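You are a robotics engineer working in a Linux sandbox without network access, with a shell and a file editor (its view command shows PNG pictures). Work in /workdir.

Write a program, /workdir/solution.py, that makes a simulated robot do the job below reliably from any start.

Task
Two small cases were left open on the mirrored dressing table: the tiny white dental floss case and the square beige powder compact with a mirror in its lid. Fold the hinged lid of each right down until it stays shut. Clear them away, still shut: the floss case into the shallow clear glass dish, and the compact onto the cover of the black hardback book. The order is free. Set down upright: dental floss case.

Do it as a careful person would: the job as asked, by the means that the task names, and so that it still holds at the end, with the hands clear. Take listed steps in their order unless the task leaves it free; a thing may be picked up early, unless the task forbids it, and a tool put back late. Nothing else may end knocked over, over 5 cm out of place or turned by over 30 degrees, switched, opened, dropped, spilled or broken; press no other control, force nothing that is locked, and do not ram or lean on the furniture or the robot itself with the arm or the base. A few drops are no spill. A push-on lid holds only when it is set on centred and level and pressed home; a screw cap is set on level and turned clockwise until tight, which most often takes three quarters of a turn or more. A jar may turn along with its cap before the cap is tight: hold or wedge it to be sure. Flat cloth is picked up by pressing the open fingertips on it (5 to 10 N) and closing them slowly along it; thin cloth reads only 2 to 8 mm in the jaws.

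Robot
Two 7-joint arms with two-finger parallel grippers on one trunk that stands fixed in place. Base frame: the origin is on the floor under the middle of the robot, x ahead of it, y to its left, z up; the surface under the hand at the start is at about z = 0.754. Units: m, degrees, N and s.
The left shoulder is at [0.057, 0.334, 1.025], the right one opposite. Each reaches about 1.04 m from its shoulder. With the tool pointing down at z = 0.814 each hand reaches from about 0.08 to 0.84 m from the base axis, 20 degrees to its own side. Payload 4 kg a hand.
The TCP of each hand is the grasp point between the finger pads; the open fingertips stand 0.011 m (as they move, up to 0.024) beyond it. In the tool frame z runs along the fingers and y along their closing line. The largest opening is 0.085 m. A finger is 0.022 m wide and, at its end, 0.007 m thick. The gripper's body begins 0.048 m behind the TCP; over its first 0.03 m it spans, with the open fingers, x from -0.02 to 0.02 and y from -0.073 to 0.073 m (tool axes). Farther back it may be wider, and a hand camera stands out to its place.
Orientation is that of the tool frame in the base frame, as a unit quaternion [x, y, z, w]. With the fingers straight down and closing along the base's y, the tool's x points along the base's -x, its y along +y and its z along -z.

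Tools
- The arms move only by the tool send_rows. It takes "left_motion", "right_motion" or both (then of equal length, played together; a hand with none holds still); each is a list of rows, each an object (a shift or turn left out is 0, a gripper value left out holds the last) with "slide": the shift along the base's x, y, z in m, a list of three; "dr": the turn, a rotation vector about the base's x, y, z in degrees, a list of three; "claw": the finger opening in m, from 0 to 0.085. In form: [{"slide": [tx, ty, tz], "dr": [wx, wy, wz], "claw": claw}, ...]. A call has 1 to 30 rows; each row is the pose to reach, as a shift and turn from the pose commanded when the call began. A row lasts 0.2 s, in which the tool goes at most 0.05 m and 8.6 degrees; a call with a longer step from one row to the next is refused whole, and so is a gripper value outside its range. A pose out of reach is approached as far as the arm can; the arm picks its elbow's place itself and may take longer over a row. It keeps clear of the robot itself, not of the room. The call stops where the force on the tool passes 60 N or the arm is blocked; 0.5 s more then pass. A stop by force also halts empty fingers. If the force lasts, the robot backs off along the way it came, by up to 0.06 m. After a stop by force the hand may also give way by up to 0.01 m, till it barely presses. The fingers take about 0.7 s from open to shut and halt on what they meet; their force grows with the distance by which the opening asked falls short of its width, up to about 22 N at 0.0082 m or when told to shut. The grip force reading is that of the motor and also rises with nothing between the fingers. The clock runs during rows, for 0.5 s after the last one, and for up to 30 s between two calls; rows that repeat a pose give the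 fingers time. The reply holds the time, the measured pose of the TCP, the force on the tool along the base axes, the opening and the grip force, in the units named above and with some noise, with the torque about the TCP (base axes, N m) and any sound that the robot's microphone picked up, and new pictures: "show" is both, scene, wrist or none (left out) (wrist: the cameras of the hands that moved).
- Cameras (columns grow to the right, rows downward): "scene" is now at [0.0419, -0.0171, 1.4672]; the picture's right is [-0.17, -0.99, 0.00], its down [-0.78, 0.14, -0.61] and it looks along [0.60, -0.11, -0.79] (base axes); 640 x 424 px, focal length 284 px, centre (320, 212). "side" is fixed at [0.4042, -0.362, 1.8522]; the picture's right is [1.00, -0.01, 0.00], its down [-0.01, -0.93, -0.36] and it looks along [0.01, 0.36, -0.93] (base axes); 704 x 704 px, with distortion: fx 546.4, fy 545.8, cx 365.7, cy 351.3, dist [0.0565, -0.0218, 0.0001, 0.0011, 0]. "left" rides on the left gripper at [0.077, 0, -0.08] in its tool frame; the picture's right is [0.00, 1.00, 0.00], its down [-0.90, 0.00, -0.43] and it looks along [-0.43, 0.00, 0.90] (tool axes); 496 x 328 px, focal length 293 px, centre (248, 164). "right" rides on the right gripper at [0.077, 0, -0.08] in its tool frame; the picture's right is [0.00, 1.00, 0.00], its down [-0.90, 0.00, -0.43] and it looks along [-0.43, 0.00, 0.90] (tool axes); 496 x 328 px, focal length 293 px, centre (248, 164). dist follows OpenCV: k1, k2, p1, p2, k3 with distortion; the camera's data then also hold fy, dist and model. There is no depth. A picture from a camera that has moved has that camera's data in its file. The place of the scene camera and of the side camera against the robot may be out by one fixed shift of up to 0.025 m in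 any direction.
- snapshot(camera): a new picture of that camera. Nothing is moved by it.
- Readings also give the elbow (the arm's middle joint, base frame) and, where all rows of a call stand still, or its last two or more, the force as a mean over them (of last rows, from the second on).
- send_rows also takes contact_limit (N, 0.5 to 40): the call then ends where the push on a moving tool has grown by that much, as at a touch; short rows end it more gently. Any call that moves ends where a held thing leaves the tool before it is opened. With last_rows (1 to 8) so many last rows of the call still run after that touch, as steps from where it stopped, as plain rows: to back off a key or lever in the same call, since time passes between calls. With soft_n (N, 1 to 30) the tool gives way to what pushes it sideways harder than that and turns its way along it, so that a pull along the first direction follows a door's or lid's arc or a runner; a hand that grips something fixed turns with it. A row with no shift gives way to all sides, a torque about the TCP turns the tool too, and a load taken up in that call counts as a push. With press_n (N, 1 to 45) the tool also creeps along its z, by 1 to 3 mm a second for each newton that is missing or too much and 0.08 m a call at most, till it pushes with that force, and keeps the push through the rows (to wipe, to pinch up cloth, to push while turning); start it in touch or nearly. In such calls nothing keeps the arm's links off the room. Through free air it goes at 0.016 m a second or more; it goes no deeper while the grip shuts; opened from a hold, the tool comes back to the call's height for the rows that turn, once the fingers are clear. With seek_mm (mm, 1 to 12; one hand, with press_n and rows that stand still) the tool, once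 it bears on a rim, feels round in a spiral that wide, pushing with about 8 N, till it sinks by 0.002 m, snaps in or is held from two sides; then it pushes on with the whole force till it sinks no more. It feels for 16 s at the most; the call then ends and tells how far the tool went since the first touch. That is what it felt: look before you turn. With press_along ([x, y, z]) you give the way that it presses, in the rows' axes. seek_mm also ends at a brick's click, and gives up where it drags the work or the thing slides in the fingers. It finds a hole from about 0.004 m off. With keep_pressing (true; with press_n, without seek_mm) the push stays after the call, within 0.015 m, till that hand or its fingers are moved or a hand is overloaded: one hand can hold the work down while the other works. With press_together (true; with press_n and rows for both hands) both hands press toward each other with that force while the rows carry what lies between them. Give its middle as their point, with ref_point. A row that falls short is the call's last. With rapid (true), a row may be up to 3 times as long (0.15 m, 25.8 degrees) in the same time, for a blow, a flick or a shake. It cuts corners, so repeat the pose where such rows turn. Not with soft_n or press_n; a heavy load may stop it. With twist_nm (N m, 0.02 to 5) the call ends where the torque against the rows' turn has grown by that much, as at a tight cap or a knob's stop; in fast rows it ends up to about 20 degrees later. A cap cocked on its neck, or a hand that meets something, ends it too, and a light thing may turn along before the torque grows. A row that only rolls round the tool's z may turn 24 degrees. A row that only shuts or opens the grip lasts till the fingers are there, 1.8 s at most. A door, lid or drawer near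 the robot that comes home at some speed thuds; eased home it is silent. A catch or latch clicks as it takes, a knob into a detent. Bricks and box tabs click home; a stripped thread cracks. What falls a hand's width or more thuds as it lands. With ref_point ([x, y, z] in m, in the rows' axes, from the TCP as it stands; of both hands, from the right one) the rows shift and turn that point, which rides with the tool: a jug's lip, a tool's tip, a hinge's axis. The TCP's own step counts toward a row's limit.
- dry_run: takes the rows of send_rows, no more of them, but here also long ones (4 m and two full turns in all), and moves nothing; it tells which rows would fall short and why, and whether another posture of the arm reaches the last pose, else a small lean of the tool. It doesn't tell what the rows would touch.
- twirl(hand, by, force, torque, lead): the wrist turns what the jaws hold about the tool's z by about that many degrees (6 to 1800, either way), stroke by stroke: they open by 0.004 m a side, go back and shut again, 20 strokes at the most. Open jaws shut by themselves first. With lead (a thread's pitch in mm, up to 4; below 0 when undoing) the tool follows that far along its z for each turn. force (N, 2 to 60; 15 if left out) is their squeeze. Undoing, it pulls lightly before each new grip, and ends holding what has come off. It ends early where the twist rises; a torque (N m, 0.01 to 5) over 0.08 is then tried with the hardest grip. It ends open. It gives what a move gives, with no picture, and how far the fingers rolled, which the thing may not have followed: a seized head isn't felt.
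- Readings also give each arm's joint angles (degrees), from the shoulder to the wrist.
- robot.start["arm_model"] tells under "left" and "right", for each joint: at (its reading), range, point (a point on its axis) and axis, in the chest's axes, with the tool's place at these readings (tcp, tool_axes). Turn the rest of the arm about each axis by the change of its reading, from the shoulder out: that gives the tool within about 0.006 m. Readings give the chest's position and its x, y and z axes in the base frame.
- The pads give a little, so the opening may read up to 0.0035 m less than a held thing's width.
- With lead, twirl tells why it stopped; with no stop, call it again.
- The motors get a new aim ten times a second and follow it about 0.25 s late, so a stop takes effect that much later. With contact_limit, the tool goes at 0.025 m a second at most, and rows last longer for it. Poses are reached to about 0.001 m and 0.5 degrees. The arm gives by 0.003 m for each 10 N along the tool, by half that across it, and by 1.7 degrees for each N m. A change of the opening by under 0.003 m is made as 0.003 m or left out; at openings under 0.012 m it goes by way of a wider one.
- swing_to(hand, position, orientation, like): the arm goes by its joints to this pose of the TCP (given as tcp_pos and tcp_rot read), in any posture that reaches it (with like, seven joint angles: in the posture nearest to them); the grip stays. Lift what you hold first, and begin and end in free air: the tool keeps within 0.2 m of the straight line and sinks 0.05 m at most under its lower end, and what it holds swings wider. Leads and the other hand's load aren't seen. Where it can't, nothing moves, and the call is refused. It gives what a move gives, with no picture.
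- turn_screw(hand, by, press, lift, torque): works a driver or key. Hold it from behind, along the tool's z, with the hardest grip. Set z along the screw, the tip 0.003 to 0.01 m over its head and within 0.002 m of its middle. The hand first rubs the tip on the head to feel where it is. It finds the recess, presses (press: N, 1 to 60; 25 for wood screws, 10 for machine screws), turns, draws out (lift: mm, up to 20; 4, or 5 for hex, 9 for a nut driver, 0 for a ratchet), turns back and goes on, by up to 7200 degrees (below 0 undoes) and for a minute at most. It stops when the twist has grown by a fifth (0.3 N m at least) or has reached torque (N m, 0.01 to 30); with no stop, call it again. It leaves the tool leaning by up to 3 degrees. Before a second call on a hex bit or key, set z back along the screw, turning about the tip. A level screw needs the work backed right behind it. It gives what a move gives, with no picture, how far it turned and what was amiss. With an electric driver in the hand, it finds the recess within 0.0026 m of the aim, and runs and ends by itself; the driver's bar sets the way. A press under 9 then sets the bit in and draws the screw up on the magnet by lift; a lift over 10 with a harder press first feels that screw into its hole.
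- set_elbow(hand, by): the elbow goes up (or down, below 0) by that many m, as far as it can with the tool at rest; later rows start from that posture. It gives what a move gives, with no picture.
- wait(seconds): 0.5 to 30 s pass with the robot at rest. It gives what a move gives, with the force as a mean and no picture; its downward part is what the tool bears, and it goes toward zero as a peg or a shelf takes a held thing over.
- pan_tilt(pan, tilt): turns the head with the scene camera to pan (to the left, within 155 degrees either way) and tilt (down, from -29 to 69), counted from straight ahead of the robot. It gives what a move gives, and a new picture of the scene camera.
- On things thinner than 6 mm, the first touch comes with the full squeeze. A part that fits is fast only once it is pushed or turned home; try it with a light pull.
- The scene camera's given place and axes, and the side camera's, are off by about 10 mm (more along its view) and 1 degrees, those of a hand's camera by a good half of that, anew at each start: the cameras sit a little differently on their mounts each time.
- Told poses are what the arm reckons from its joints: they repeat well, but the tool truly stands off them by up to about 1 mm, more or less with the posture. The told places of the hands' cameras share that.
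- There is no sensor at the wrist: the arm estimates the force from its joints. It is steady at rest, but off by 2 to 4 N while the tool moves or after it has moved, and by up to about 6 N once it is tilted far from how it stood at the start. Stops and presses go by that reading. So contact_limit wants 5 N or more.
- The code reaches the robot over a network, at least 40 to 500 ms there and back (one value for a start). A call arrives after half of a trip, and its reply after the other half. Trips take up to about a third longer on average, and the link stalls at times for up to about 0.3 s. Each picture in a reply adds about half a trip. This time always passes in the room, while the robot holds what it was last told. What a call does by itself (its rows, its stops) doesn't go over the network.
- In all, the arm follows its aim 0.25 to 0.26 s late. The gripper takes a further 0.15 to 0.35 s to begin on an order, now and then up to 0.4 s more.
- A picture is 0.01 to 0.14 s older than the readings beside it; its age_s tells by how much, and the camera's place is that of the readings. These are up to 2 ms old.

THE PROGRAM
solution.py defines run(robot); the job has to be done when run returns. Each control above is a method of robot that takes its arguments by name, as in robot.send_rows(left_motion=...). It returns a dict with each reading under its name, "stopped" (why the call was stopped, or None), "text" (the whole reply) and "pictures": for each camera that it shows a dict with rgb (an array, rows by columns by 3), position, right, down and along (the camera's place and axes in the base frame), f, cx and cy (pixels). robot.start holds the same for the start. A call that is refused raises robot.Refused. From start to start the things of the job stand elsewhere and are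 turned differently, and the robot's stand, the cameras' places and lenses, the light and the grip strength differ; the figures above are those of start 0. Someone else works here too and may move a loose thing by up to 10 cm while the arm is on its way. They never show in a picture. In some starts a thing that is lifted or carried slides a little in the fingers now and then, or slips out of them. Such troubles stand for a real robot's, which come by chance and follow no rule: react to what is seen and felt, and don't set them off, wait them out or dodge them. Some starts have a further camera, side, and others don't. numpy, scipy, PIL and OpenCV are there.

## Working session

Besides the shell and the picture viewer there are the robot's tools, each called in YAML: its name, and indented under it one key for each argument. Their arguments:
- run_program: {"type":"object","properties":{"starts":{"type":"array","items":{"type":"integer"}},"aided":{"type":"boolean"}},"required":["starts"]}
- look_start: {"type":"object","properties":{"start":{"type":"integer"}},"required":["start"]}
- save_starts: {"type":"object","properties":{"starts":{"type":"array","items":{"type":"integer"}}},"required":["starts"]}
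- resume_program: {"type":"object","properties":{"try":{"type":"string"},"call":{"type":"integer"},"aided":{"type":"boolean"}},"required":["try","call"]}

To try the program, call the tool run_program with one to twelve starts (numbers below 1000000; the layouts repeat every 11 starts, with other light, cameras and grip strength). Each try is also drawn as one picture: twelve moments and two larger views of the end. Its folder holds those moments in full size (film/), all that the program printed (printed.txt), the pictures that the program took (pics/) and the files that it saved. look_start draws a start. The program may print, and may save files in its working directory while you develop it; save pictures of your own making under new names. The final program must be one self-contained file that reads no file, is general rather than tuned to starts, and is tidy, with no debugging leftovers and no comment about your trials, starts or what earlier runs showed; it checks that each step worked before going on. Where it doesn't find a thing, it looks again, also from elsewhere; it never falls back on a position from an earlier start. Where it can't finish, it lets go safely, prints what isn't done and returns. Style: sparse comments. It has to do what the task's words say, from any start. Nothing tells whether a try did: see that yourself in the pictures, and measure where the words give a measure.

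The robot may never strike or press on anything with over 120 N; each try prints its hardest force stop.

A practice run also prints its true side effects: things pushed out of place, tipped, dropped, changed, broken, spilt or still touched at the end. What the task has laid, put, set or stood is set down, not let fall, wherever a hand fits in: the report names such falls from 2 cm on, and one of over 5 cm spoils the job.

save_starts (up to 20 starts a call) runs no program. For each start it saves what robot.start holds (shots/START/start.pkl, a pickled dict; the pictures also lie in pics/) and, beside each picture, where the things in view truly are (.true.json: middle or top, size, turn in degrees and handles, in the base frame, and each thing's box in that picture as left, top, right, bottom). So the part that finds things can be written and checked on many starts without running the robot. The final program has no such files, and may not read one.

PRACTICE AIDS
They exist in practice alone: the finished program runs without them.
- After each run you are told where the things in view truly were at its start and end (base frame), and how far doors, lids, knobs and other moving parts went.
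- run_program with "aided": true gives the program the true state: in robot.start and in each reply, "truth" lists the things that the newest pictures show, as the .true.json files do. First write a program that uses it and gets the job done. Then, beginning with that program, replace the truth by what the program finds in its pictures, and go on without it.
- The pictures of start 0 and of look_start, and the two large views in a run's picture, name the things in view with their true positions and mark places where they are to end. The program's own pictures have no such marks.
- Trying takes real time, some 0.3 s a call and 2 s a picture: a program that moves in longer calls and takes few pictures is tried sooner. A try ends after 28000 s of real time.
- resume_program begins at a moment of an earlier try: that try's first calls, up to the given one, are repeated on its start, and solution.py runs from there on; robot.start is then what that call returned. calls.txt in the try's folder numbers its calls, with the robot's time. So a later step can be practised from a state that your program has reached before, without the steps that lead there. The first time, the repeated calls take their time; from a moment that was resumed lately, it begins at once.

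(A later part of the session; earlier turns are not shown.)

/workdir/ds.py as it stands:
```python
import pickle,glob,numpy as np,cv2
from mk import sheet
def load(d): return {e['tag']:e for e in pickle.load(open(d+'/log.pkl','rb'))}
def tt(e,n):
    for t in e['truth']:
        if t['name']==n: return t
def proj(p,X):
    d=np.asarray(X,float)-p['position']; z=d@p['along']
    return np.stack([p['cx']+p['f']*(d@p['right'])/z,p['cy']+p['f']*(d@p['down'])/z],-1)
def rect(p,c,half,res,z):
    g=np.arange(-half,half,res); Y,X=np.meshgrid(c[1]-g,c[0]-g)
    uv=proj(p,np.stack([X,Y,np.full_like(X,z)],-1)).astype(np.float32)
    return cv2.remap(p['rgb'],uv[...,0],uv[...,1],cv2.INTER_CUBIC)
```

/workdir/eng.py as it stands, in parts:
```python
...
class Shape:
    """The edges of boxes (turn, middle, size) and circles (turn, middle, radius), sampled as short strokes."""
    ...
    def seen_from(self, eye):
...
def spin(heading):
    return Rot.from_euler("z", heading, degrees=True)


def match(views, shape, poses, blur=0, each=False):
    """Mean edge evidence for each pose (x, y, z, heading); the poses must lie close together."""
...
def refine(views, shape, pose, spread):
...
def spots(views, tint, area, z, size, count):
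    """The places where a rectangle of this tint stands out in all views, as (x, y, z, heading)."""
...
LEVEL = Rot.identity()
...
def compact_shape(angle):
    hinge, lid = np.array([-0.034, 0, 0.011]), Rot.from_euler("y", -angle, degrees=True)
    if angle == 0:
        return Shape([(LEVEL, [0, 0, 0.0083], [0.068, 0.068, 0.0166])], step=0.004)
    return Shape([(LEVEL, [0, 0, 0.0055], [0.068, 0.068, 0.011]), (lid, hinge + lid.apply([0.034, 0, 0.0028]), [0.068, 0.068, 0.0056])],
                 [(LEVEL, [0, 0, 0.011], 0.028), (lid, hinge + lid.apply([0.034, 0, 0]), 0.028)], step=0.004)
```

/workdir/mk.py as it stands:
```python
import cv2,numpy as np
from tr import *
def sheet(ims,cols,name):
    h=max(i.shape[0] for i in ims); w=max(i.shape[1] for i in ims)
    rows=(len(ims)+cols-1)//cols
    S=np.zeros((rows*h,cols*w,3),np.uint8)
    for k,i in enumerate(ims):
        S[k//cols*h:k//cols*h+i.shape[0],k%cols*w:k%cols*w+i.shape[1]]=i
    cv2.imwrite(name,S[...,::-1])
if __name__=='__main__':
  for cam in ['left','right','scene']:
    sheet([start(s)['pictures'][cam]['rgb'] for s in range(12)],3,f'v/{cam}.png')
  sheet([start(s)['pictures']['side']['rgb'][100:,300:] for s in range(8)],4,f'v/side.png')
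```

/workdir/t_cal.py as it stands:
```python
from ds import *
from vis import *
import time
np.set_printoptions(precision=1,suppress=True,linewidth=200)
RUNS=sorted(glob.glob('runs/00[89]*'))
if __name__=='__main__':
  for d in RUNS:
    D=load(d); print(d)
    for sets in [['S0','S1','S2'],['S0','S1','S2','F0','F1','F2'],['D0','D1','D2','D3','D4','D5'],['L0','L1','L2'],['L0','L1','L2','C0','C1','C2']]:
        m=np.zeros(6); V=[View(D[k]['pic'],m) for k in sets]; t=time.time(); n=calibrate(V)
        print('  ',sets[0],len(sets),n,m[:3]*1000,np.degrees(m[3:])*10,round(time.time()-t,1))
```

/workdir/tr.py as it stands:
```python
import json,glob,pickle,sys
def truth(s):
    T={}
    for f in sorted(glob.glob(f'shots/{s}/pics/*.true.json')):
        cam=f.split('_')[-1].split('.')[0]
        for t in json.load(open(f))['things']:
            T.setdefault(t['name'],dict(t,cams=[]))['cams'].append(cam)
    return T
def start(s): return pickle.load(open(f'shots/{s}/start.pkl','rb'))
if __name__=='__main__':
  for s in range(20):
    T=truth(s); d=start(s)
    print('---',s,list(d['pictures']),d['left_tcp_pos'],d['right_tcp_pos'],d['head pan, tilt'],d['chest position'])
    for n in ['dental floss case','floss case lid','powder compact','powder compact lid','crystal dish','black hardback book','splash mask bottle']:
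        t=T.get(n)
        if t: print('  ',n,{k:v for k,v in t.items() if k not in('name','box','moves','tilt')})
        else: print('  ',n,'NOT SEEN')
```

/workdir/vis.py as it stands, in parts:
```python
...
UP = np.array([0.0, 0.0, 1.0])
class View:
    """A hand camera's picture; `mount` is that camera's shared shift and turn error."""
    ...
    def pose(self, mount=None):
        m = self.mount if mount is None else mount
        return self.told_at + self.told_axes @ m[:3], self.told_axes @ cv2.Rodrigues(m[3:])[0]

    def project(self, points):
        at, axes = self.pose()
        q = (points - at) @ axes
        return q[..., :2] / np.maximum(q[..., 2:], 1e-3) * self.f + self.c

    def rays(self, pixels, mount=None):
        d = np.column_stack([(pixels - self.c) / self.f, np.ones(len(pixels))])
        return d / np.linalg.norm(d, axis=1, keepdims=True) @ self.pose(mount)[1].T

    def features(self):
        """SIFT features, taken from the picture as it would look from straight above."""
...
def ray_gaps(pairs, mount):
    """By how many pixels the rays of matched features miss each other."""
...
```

View /workdir/v/b.png

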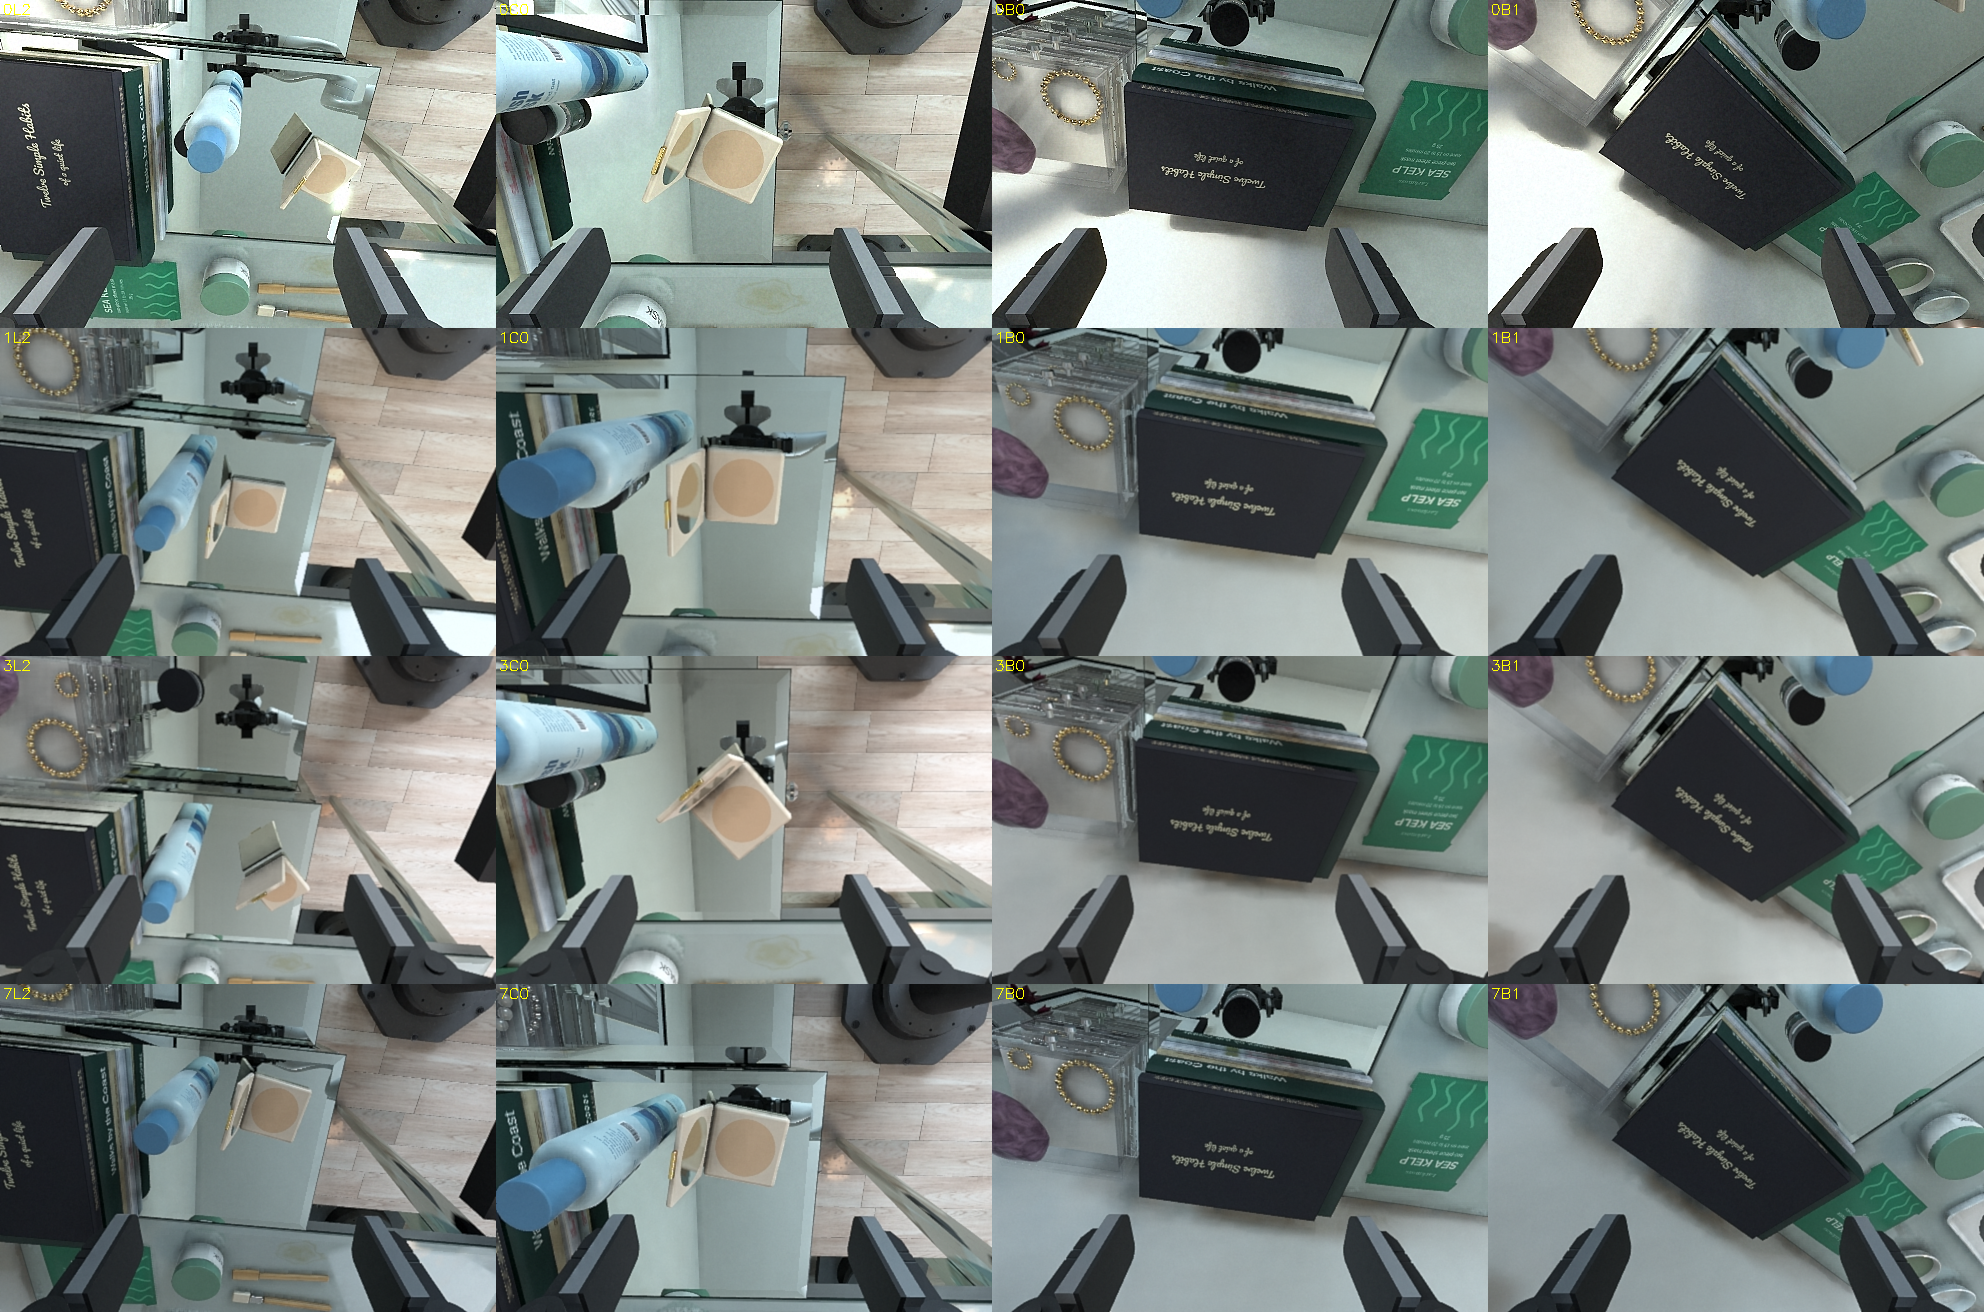

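```bash
cd /workdir && cat > t_fit.py <<'E'
from ds import *
import eng,time
from eng import *
from t_cal import RUNS
np.set_printoptions(precision=2,suppress=True,linewidth=200)
C=pickle.load(open('cal.pkl','rb'))
DD=[load(d) for d in RUNS]
S=compact_shape(100); BK=Shape([(LEVEL,[0,0,-.0005],[.139,.2,.001])],step=.006); CAP=Shape([],[(LEVEL,[0,0,0],.0122)])
for d,D in zip(RUNS,DD):
    V=[View(D[k]['pic'],C[d]['L']) for k in ['L0','L1','L2']]; t=tt(D['L1'],'powder compact')
    err=lambda p,t,z,sym=360: np.array([*(1000*(p[:2]-t['centre'][:2])),1000*(p[2]-z),(p[3]-t['yaw']+sym/2)%sym-sym/2])
    R=[]
    for sc,s in spots(V,lambda r,g,b:np.clip(4*r-2*g-b,60,400),((.36,.8),(.1,.65)),.812,(.066,.066),2):
        R+= [refine(V,S,[s[0],s[1],.8,s[3]+h],[.012,.012,.002,15]) for h in (0,90,180,270)]
    R.sort(key=lambda a:-a[0]); p=R[0][1]
    print(d,np.array([r[0] for r in R[:3]]),err(p,t,.8),end=' ')
    V2=[View(D[k]['pic'],C[d]['L']) for k in ['C0','C1','C2']]
    s,p=refine(V2,S,p,[.004,.004,.003,6]); print('close',round(s,2),err(p,t,.8),np.array([match(V2,compact_shape(a),p[None])[0] for a in (0,60,90,96,100,104,110)]))
    sc,s=spots(V,lambda r,g,b:b-r,((.36,.8),(.1,.65)),.947,(.022,.022),1)[0]
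    s,p=refine(V,CAP,s,[.005,.005,.005,0]); print('    cap',round(s,2),err(p,tt(D['L1'],'bottle cap'),.947)[:3],end=' ')
    V=[View(D[k]['pic'],C[d]['L']) for k in ['B0','B1']]
    sc,s=spots(V,lambda r,g,b:np.clip(r+b-3*g,-100,0),((.5,.95),(.05,.7)),.886,(.139,.2),1)[0]
    print('book',err(s,tt(D['B1'],'black hardback book'),.885,180),end=' ')
    s,p=refine(V,BK,s,[.02,.02,.003,8]); print(round(s,2),err(p,tt(D['B1'],'black hardback book'),.885,180))
E
python3 t_fit.py
cat > t_dish.py <<'E'
from ds import *
import eng,time
from eng import *
from t_cal import RUNS
np.set_printoptions(precision=2,suppress=True,linewidth=220)
C=pickle.load(open('cal.pkl','rb'))
DD=[load(d) for d in RUNS]
rs=np.arange(.016,.048,.001); zs=np.arange(.788,.838,.002)
M=np.zeros((len(zs),len(rs)))
for d,D in zip(RUNS,DD):
    V=[View(D[k]['pic'],C[d]['R']) for k in ['D0','D1','D2','D3','D4','D5']]; c=tt(D['D4'],'crystal dish')['centre']
    for j,r in enumerate(rs):
        M[:,j]+=match(V,Shape([],[(LEVEL,[0,0,0],r)]),np.array([[c[0],c[1],z,0] for z in zs]))/12
print('   ',np.round(rs*1000).astype(int))
for z,m in zip(zs,M): print(round(z*1000),np.round(m*100).astype(int))
E
python3 t_dish.py
```

```text
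runs/008_start0 [0.38 0.25 0.24] [0.13 0.25 0.01 0.34] close 0.45 [ 1.48 -0.18 -3.11  0.4 ] [0.33 0.3  0.36 0.39 0.45 0.39 0.34]
    cap 0.57 [ 1.24  0.4  -0.65] book [-10.12   6.38   1.     0.  ] 0.41 [-0.3  -0.67  3.15 -0.47]
runs/008_start1 [0.49 0.44 0.39] [ 0.27 -1.82  1.16  0.44] close 0.54 [ 0.24 -0.71 -1.78  0.21] [0.4  0.36 0.42 0.45 0.54 0.5  0.42]
    cap 0.47 [-0.09 -0.37  0.04] book [-9.   -8.88  1.    0.  ] 0.55 [-3.2  -2.62  4.31 -0.33]
runs/008_start2 [0.32 0.31 0.25] [  0.53   1.02  -0.36 176.04] close 0.39 [ -0.62   0.36  -4.01 179.96] [0.48 0.23 0.39 0.44 0.39 0.37 0.35]
    cap 0.55 [-0.8   0.36 -0.7 ] book [-9.   -8.88  1.    0.  ] 0.46 [-4.1  -2.05  3.9  -0.31]
runs/008_start3 [0.23 0.14 0.13] [  1.63  -3.31   1.25 -13.93] close 0.38 [ 2.37 -1.4  -1.76 -2.86] [0.29 0.27 0.31 0.34 0.38 0.3  0.25]
    cap 0.55 [-0.13 -1.67 -0.89] book [-9.   -6.75  1.    0.  ] 0.54 [-3.49 -3.71  4.37 -0.33]
runs/009_start15 [0.26 0.24 0.19] [ 1.86 -0.23 -0.85  8.07] close 0.5 [ 0.61 -1.37 -3.56 -0.01] [0.43 0.39 0.41 0.46 0.5  0.45 0.39]
    cap 0.57 [ 0.11 -0.29 -2.49] book [-11.12   8.5    1.     0.  ] 0.47 [-3.88 -2.17  3.62 -0.35]
runs/009_start16 [0.43 0.35 0.32] [ 2.02 -2.24 -0.6  -0.26] close 0.39 [ 1.91 -1.94 -3.31  0.51] [0.41 0.29 0.32 0.35 0.39 0.35 0.31]
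    cap 0.49 [ 1.36 -1.54  1.  ] book [-9.   -8.88  1.    0.  ] 0.45 [ 3.33 -1.96  3.4  -0.53]
runs/009_start17 [0.21 0.19 0.17] [ 1.2  -0.08  1.46 13.6 ] close 0.36 [ 0.09  0.96 -2.99  2.53] [0.3  0.3  0.32 0.36 0.36 0.33 0.3 ]
    cap 0.6 [-1.04  0.75 -1.64] book [-11.12   8.5    1.     0.  ] 0.46 [-7.04 -1.11  4.11  0.38]
runs/009_start18 [0.49 0.4  0.32] [ 0.58 -1.95 -0.1   0.45] close 0.48 [ 0.44 -2.17 -2.03  0.55] [0.35 0.33 0.37 0.43 0.48 0.43 0.36]
    cap 0.44 [ 0.25 -1.6  -0.2 ] book [-8.    6.38  1.    0.  ] 0.44 [-1.92 -2.08  3.74 -0.87]
runs/009_start19 [0.27 0.21 0.21] [ 1.31 -0.43  1.45 -7.56] close 0.46 [-0.37 -0.76 -2.43  0.54] [0.42 0.34 0.38 0.41 0.46 0.4  0.34]
    cap 0.52 [-0.76  0.17 -0.21] book [-9.   -8.88  1.    0.  ] 0.45 [-1.85 -0.74  2.36 -0.19]
runs/009_start21 [0.21 0.18 0.14] [  0.44   0.38  -1.95 -18.67] close 0.29 [ 1.74  0.69 -2.87 -7.4 ] [0.28 0.26 0.23 0.25 0.29 0.25 0.23]
    cap 0.58 [ 1.24 -0.33 -0.01] book [-10.12   6.38   1.     0.  ] 0.5 [-1.08 -2.13  2.83 -0.34]
runs/009_start23 [0.47 0.38 0.34] [ 0.42 -1.75  1.27  0.33] close 0.52 [ 0.97 -0.88 -2.01  0.4 ] [0.39 0.34 0.39 0.44 0.52 0.47 0.39]
    cap 0.51 [ 0.1  -0.54  0.2 ] book [-9.   8.5  1.   0. ] 0.53 [-2.59 -2.02  3.91 -0.33]
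runs/009_start9 [0.42 0.33 0.33] [-0.62 -0.05 -2.78 -0.77] close 0.41 [ 0.2  -1.05 -2.13  0.14] [0.33 0.27 0.35 0.39 0.41 0.35 0.31]
    cap 0.56 [ 0.57  0.44 -0.26] book [-10.12   6.38   1.     0.  ] 0.42 [-1.29 -1.95  2.35  0.03]
    [16 17 18 19 20 21 22 23 24 25 26 27 28 29 30 31 32 33 34 35 36 37 38 39 40 41 42 43 44 45 46 47]
788 [ 2  3  4  6  8 10 13 15 15 16 18 20 21 21 20 18 15 12  9  8  7  8  9 10 10 10  8  7  9 11 10  8]
790 [ 2  2  4  5  7  9 13 16 17 17 20 22 22 21 20 18 14 10  8  7  9  9  9 10 10  8  7  7 10 11 10  8]
792 [ 2  2  3  5  7  8 12 17 18 19 22 23 21 21 21 18 13  8  6  7 10 10  9  9  8  8  7  8 10 12 10  8]
794 [ 2  2  3  4  6  8 12 18 21 22 24 23 21 21 20 17 11  7  6  8 10  9  9  8  8  8  8  9 11 12 10  8]
796 [ 2  2  3  4  5  7 12 20 24 26 24 21 22 21 18 15 10  7  8  9  9  9  8  7  8  8  9  9 11 11 10  7]
798 [ 2  2  3  3  4  7 12 21 30 28 21 20 23 20 17 14 10  7  9  9  8  8  7  7  8  9  9 10 11 11  9  6]
800 [ 2  2  3  2  3  7 12 24 34 27 19 20 22 19 15 12 10  9  9  8  8  8  7  8  9 10 10 10 11 11  8  5]
802 [ 2  2  2  2  3  7 14 27 35 26 18 20 20 17 13 12 11 10  9  8  8  7  7  8 10 11 10 10 11  9  7  4]
804 [ 2  2  2  2  3  8 17 29 32 24 18 18 18 15 12 12 12 10  8  8  7  7  8  9 10 11 11 11 10  8  5  4]
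806 [ 2  2  2  2  4 10 20 27 29 23 18 16 15 13 12 13 13 10  7  8  7  8  9  9 10 12 11 10  8  6  5  4]
808 [ 2  2  2  3  5 13 21 25 25 22 17 14 13 12 12 14 13 10  7  8  8  9 10  9 10 12 11  8  7  6  5  4]
810 [ 3  3  3  4  8 15 20 22 23 20 15 11 11 12 13 14 13 10  7  7 10 10  9  9 12 12  9  7  6  5  5  5]
812 [ 3  3  3  5 11 16 19 20 20 18 12  8  9 13 14 13 12 11  8  8 11 10  9 11 12 11  8  7  6  5  5  6]
814 [ 3  3  4  8 13 16 18 18 17 16 11  6  7 12 14 13 12 11  9  9 11 10 10 11 11  9  7  6  6  6  7  8]
816 [ 3  4  6 10 13 15 16 16 14 13 10  6  6 10 13 13 13 13 11  9 10 11 11 11 10  8  6  6  7  7  8  8]
818 [ 3  5  9 11 13 14 14 13 11 10  9  7  6  8 11 13 14 15 13  8  9 12 12 11  8  6  5  6  8  9  9  9]
820 [ 4  7 10 12 12 12 12 11  8  7  8  8  6  6  9 13 15 16 13  8  9 13 12 10  7  5  5  7 11 11 10 11]
822 [ 6  8 10 11 11 10 10  9  6  6  8  8  5  4  9 14 15 14 13 10  9 12 12  9  6  5  6  8 12 13 13 12]
824 [ 7  9 10 10  9  9  8  6  5  6  7  7  5  4  9 15 14 12 13 12 10 11 11  9  6  5  7 10 13 16 15 11]
826 [ 7  9 10  9  8  8  6  5  4  6  7  6  5  4  9 15 13 11 13 13 11  9 10 10  7  6  8 11 16 18 14  9]
828 [ 8  9  9  7  6  6  5  4  4  5  5  5  5  6 10 13 12 10 11 12 10  9  8  9 10  8  8 13 18 18 12  5]
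830 [ 8  9  7  6  5  5  4  4  5  5  4  4  6  8 10 12 11  9 10 11 10  8  8 10 11 10 11 16 19 15  8  3]
832 [ 8  7  6  5  5  4  3  4  4  4  3  4  6  9 10 11 10  9  9 10  9  8  9 11 12 13 14 18 18 10  4  1]
834 [ 7  5  4  4  5  4  3  3  3  3  3  4  7 10 10  9  9  9  8  9  8  9 10 12 13 16 16 17 13  7  2  0]
836 [ 5  4  3  4  4  3  2  3  3  2  3  4  7  9  9  8  8  8  8  8  9  9 11 13 15 17 16 14 10  4  1  0]
```

```bash
cd /workdir && cat > t_cm.py <<'E'
from ds import *
import eng,time
from eng import *
from t_cal import RUNS
np.set_printoptions(precision=2,suppress=True,linewidth=200)
C=pickle.load(open('cal.pkl','rb'))
DD=[load(d) for d in RUNS]
def draw(v,S,p,half=60,sc=4):
    uv=v.project(p[:3]+UP*.02); o=np.round(uv).astype(int)-half
    pad=cv2.copyMakeBorder(v.rgb,200,200,200,200,0)
    im=cv2.resize(pad[o[1]+200:o[1]+200+2*half,o[0]+200:o[0]+200+2*half],None,fx=sc,fy=sc,interpolation=cv2.INTER_CUBIC)
    T=spin(p[3]); seen=S.seen_from(T.inv().apply(v.pose()[0]-p[:3]))
    for q in v.project(T.apply(S.points[seen])+p[:3]):
        cv2.circle(im,tuple(np.round(((q-o+.5)*sc-.5)*8).astype(int)),8,(255,0,0),-1,cv2.LINE_AA,3)
    return im
if __name__=='__main__':
  ims=[]
  S=compact_shape(100)
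  for i in (0,4,7):
    d,D=RUNS[i],DD[i]; t=tt(D['C1'],'powder compact'); p=np.array([*t['centre'][:2],.8,t['yaw']])
    for k in ['L1','C0','C1','C2']: ims.append(draw(View(D[k]['pic'],C[d]['L']),S,p,80,3))
  sheet(ims,4,'v/a.png')
E
python3 t_cm.py
```

```text
(no output)
```

View /workdir/v/a.png

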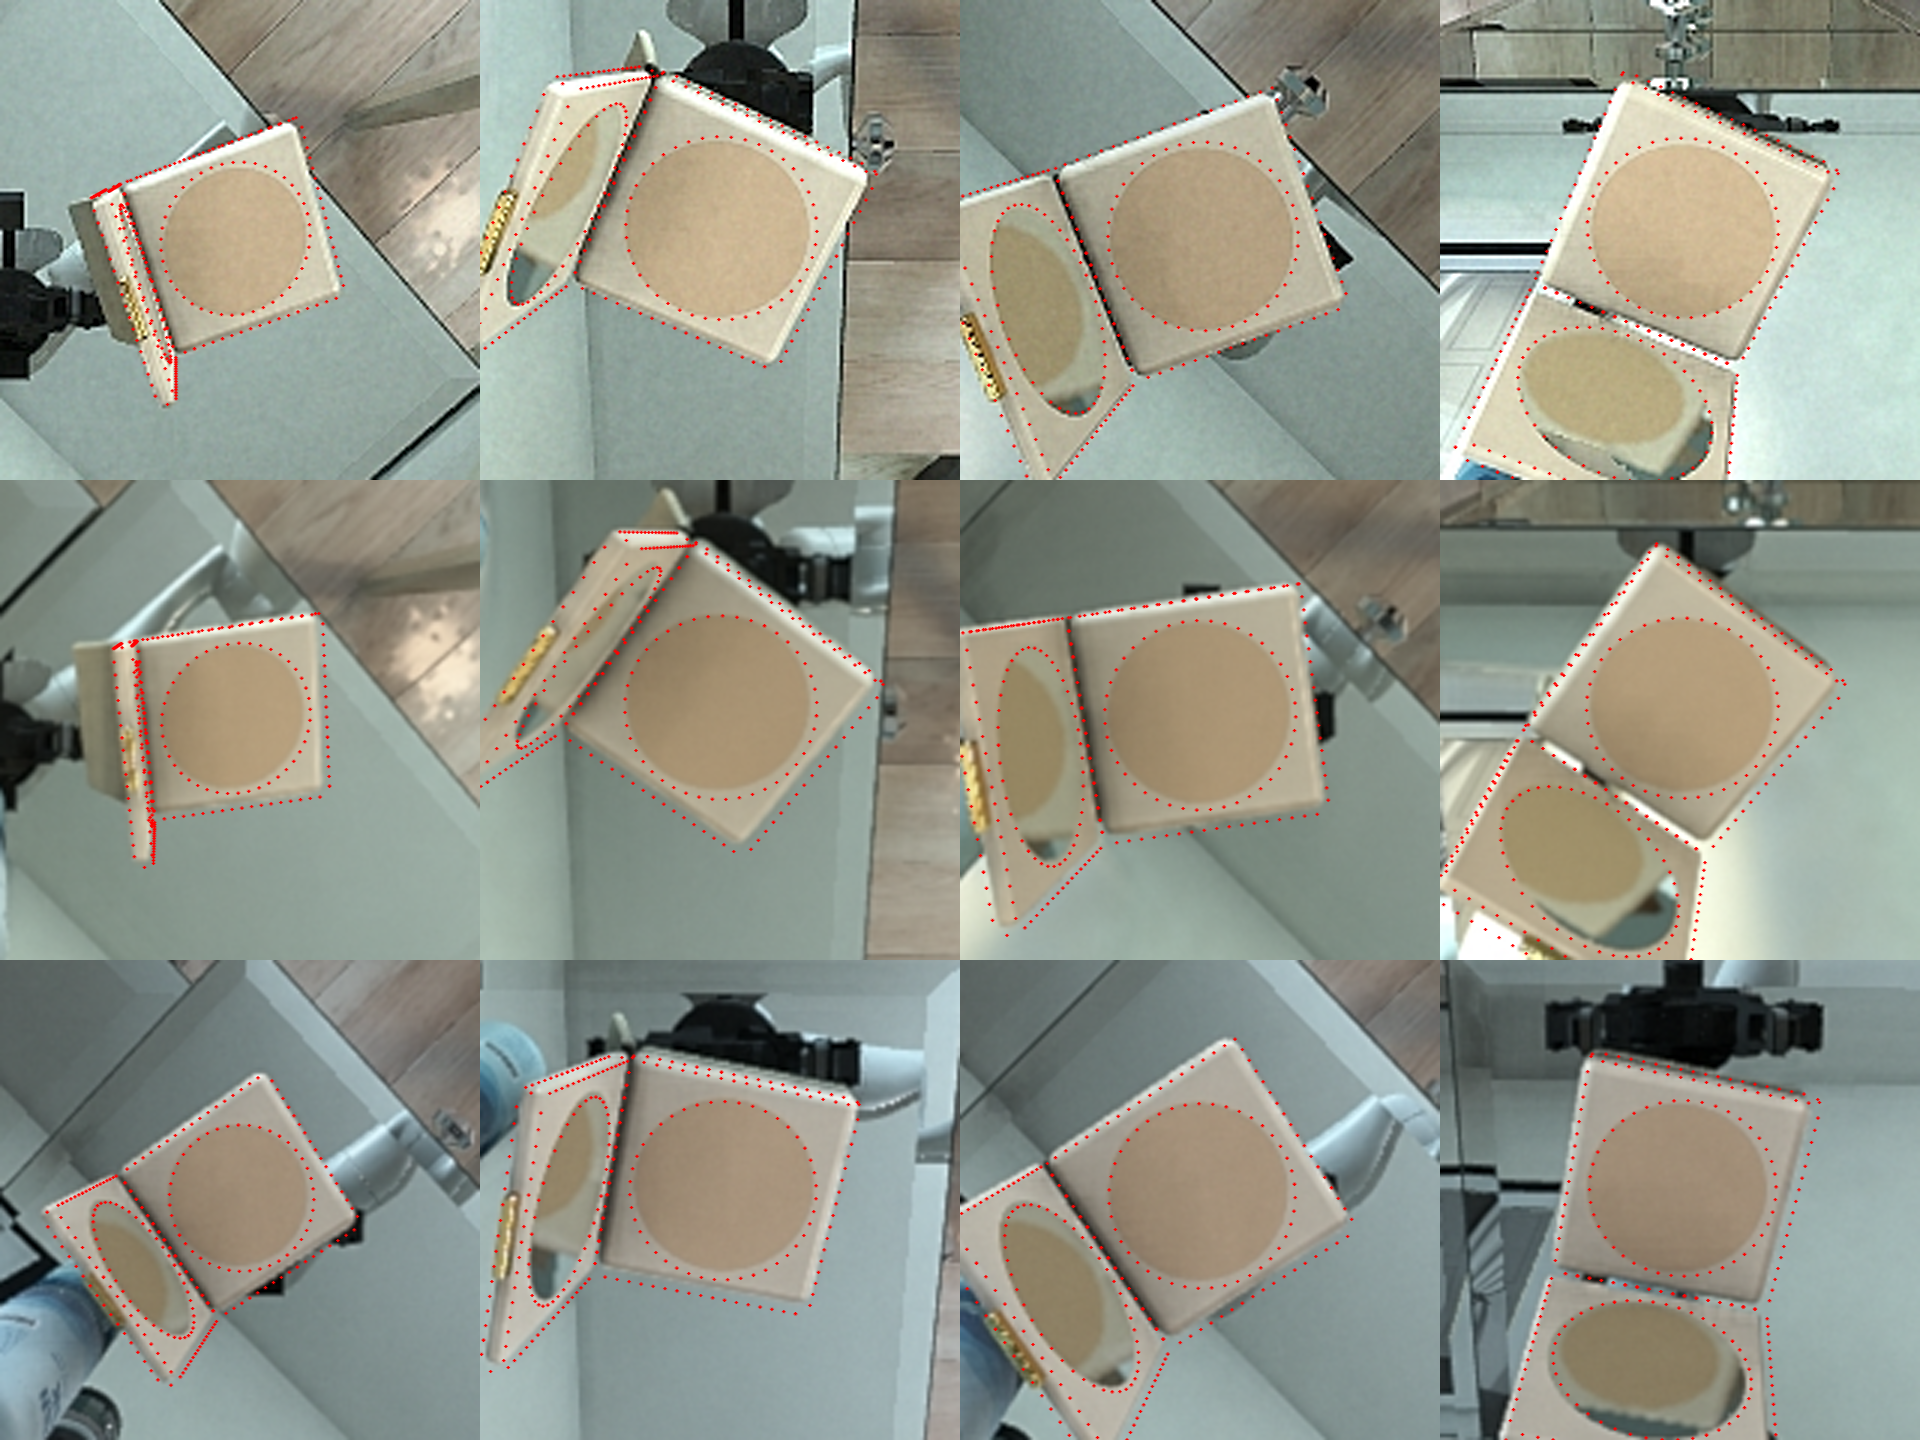

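```bash
cd /workdir && cat > t_dim.py <<'E'
from ds import *
import eng,time
from eng import *
from t_cal import RUNS
np.set_printoptions(precision=2,suppress=True,linewidth=200)
C=pickle.load(open('cal.pkl','rb'))
DD=[load(d) for d in RUNS]
def cs(q,angle=100):
    w,h,lw,lt,r1,r2,z1=np.array(q)/1000
    hinge, lid = np.array([-0.034, 0, 0.011]), Rot.from_euler("y", -angle, degrees=True)
    return Shape([(LEVEL, [0, 0, 0.0055], [w,w,h]), (lid, hinge + lid.apply([0.034, 0, 0.0028]), [lw,lw,lt])],
                 [(LEVEL, [0, 0, z1], r1), (lid, hinge + lid.apply([0.034, 0, 0]), r2)], step=0.004)
def fs(q,angle=100.7):
    a,b,la,lb,lc,ia,ib,iz,ix=np.array(q)/1000
    hinge, lid = np.array([-0.0075, 0, 0.0213]), Rot.from_euler("y", -angle, degrees=True)
    return Shape([(LEVEL, [0, 0, 0.01065], [a,b, 0.0213]), (LEVEL, [ix, 0, iz-.00275], [ia,ib, 0.0055]),
                  (lid, hinge + lid.apply([0.0075, 0, lc/2]), [la,lb,lc])])
def opt(f,q,sets,sp):
    for it in range(2):
        S=f(q)
        P=[refine(V,S,p,sp)[1] for V,p in sets]
        sc=lambda q:(lambda S:np.mean([match(V,S,p[None])[0] for (V,_),p in zip(sets,P)]))(f(q))
        print(np.round(sc(q),3),np.array(q),np.mean([(p-p0)*[1e3,1e3,1e3,1] for p,(V,p0) in zip(P,sets)],0),np.std([(p-p0)*[1e3,1e3,1e3,1] for p,(V,p0) in zip(P,sets)],0))
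        for k in range(len(q)):
            c=[q[:k]+[q[k]+d]+q[k+1:] for d in (-1.5,-1,-.5,0,.5,1)]
            q=c[int(np.argmax([sc(x) for x in c]))]
    print(np.round(sc(q),3),q)
sets=[([View(D[k]['pic'],C[d]['L']) for k in ['L0','L1','L2','C0','C1','C2']],(lambda t:np.array([*t['centre'][:2],.8,t['yaw']]))(tt(D['C1'],'powder compact'))) for d,D in zip(RUNS,DD)]
opt(cs,[67,10,67,5,26.7,26.7,11],sets,[.003,.003,.0005,2])
sets=[([View(D[k]['pic'],C[d]['R']) for k in ['F0','F1','F2','F3']],(lambda t:np.array([*t['centre'][:2],.754,t['yaw']-90]))(tt(D['F1'],'dental floss case'))) for d,D in zip(RUNS,DD)]
opt(fs,[15,34,15,34,13,6,24,26.75,0],sets,[.002,.002,.0005,2])
E
python3 t_dim.py
```

```text
0.503 [67.  10.  67.   5.  26.7 26.7 11. ] [ 0.12 -0.93 -0.12  0.13] [0.65 0.83 0.34 0.25]
0.544 [67.5  8.5 67.   4.  26.7 27.7 11.5] [ 0.18 -0.86 -0.15  0.14] [0.72 0.84 0.32 0.24]
0.559 [67.5, 7.0, 67.5, 3.5, 26.7, 27.7, 11.5]
0.516 [15.   34.   15.   34.   13.    6.   24.   26.75  0.  ] [ 0.04 -0.35 -0.03 -0.18] [0.41 0.56 0.39 0.33]
0.558 [15.5  33.5  15.5  34.   13.    6.5  23.5  27.25  0.  ] [ 0.07 -0.38 -0.2  -0.15] [0.38 0.56 0.38 0.27]
0.563 [15.5, 33.5, 15.5, 34, 13, 7.0, 23.5, 27.75, 0]
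```

```bash
cd /workdir && cat > t_cloud.py <<'E'
from ds import *
from eng import *
from t_cal import RUNS
from scipy.spatial import cKDTree
C=pickle.load(open('cal.pkl','rb'))
def cloud(views):
    out=[]
    for i,a in enumerate(views):
        for b in views[:i]:
            (ka, da), (kb, db) = a.features(), b.features()
            found = [(m.queryIdx, m.trainIdx) for m, n in cv2.BFMatcher().knnMatch(da, db, k=2) if m.distance < 0.75 * n.distance]
            if not found: continue
            pa, pb = ka[[m[0] for m in found]], kb[[m[1] for m in found]]
            ra,rb=a.rays(pa),b.rays(pb); base=b.pose()[0]-a.pose()[0]
            n=np.cross(ra,rb); nn=(n*n).sum(1)
            t=(np.cross(base,rb)*n).sum(1)/nn
            keep=(np.abs(ray_gaps([(a,b,pa,pb)],a.mount))<1)&(nn>.1**2)&(t>.12)
            out.append((a.pose()[0]+ra*t[:,None])[keep])
    P=np.vstack(out); return P[P[:,2]>.745]
ims=[]
for i in (0,3,6,7):
    d=RUNS[i]; D=load(d)
    P=np.vstack([cloud([View(D[k]['pic'],C[d]['R']) for k in ['S0','S1','S2','D0','D1','D2','D3','D4','D5']]),cloud([View(D[k]['pic'],C[d]['L']) for k in ['L0','L1','L2','B0','B1','C0','C1']])])
    im=np.zeros((500,1400,3),np.uint8); px=lambda p:(int((.7-p[1])*1000),int((.9-p[0])*1000))
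    K={t['name']:t for e in D.values() for t in e['truth']}
    for t in K.values():
        if 'size' in t and t['centre'][2]>.75 and max(t['size'])<.3:
            q=[px(np.array(t['centre'])+spin(t['yaw']).apply(np.array(t['size'])*[a,b,0]/2)) for a,b in ((1,1),(1,-1),(-1,-1),(-1,1))]
            cv2.polylines(im,[np.array(q)],True,(90,90,90)); cv2.putText(im,str(t['foot_top_z'][1])[1:],px(t['centre']),0,.35,(200,200,200))
            if i==0 and t['foot_top_z'][1]>.82: print(t['name'],t['centre'],t['size'],t['yaw'],t['tilt'],t['foot_top_z'])
    for p in P:
        c=cv2.applyColorMap(np.uint8([[np.clip((p[2]-.75)/.25*255,0,255)]]),cv2.COLORMAP_JET)[0,0][::-1]
        cv2.circle(im,px(p),2,tuple(int(x) for x in c),-1)
    ims.append(im)
sheet(ims,1,'v/a.png')
E
python3 t_cloud.py; python3 -c "
from tr import *
m=start(0)['arm_model']
for s in ('left','right'):
    print([j['range'] for j in m[s]['joints']] if 'joints' in m[s] else m[s])"
```

```text
crystal dish [0.57, -0.428, 0.816] [0.088, 0.086, 0.031] 104.0 0 [0.8, 0.831]
black hardback book [0.736, 0.339, 0.878] [0.139, 0.2, 0.013] 180.0 0 [0.872, 0.885]
bottle cap [0.585, 0.28, 0.932] [0.025, 0.025, 0.03] -150.0 0 [0.917, 0.947]
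splash mask bottle [0.585, 0.28, 0.867] [0.044, 0.044, 0.134] -150.0 0 [0.8, 0.934]
flower stopper [0.691, 0.016, 0.851] [0.074, 0.061, 0.057] -128.0 0 [0.822, 0.879]
jar lid [0.616, 0.318, 0.829] [0.036, 0.036, 0.012] -90.0 0 [0.822, 0.835]
small glass jar [0.616, 0.318, 0.816] [0.036, 0.036, 0.032] -90.0 0 [0.8, 0.832]
perfume bottle [0.694, 0.017, 0.795] [0.04, 0.026, 0.082] -128.0 0 [0.754, 0.836]
certificate frame [0.749, -0.497, 0.903] [0.161, 0.114, 0.206] -96.0 0 [0.8, 1.006]
small picture frame [0.633, -0.573, 0.856] [0.078, 0.099, 0.112] -121.0 0 [0.8, 0.912]
small porcelain jug [0.73, -0.338, 0.795] [0.071, 0.06, 0.082] -172.0 0 [0.754, 0.836]
green hardback book [0.736, 0.353, 0.852] [0.152, 0.222, 0.04] -180.0 0 [0.832, 0.872]
clay mask jar [0.565, 0.54, 0.821] [0.068, 0.068, 0.043] -90.0 0 [0.8, 0.843]
beige paperback book [0.737, 0.354, 0.825] [0.151, 0.226, 0.014] 179.0 0 [0.818, 0.832]
gold bead bracelet [0.709, 0.173, 0.839] [0.058, 0.061, 0.007] -140.0 0 [0.835, 0.842]
purple stone [0.742, 0.117, 0.888] [0.084, 0.057, 0.039] -156.0 0 [0.868, 0.907]
{'at': [-40.51, 26.65, -71.36, 85.58, 25.25, 85.7, 149.21], 'range': [[-175.0, 175.0], [-126.0, 126.0], [-175.0, 175.0], [2.0, 145.0], [-175.0, 175.0], [-117.0, 117.0], [-175.0, 175.0]], 'point': [[0.06, 0.33, -0.1284], [0.0565, 0.3341, 0.0], [0.1241, 0.4002, 0.188], [0.1931, 0.4565, 0.3788], [0.3688, 0.3449, 0.3661], [0.4595, 0.2907, 0.3582], [0.4595, 0.2905, 0.1908]], 'axis': [[0.0, 0.0, -1.0], [-0.6496, 0.7603, 0.0], [0.341, 0.2914, 0.8938], [0.4363, 0.7931, -0.425], [0.8565, -0.5108, -0.074], [0.5123, 0.8588, 0.0004], [0.001, -0.0002, -1.0]], 'slides': [False, False, False, False, False, False, False], 'tcp': [0.4597, 0.2905, 0.0487], 'tool_axes': [[-1.0, 0.0004, -0.001], [0.0004, 1.0, -0.0002], [0.001,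 -0.0002, -1.0]]}
{'at': [7.16, 21.44, -31.75, 82.96, 11.28, 78.8, 140.67], 'range': [[-175.0, 175.0], [-126.0, 126.0], [-175.0, 175.0], [2.0, 145.0], [-175.0, 175.0], [-117.0, 117.0], [-175.0, 175.0]], 'point': [[0.06, -0.33, -0.1284], [0.0607, -0.3353, 0.0], [0.1378, -0.3321, 0.1958], [0.2103, -0.3175, 0.3929], [0.3646, -0.1829, 0.3536], [0.4449, -0.117, 0.333], [0.4447, -0.1168, 0.1656]], 'axis': [[0.0, 0.0, 1.0], [-0.1246, 0.9922, 0.0], [-0.3626, -0.0455, -0.9308], [-0.592, 0.7827, 0.1923], [-0.7588, -0.6217, 0.1943], [-0.6337, 0.7736, 0.0004], [0.0003, -0.0002, 1.0]], 'slides': [False, False, False, False, False, False, False], 'tcp': [0.4447, -0.1167, 0.0235], 'tool_axes': [[-1.0, 0.0001, 0.0003], [0.0001, 1.0, 0.0002], [-0.0003, 0.0002, -1.0]]}
```

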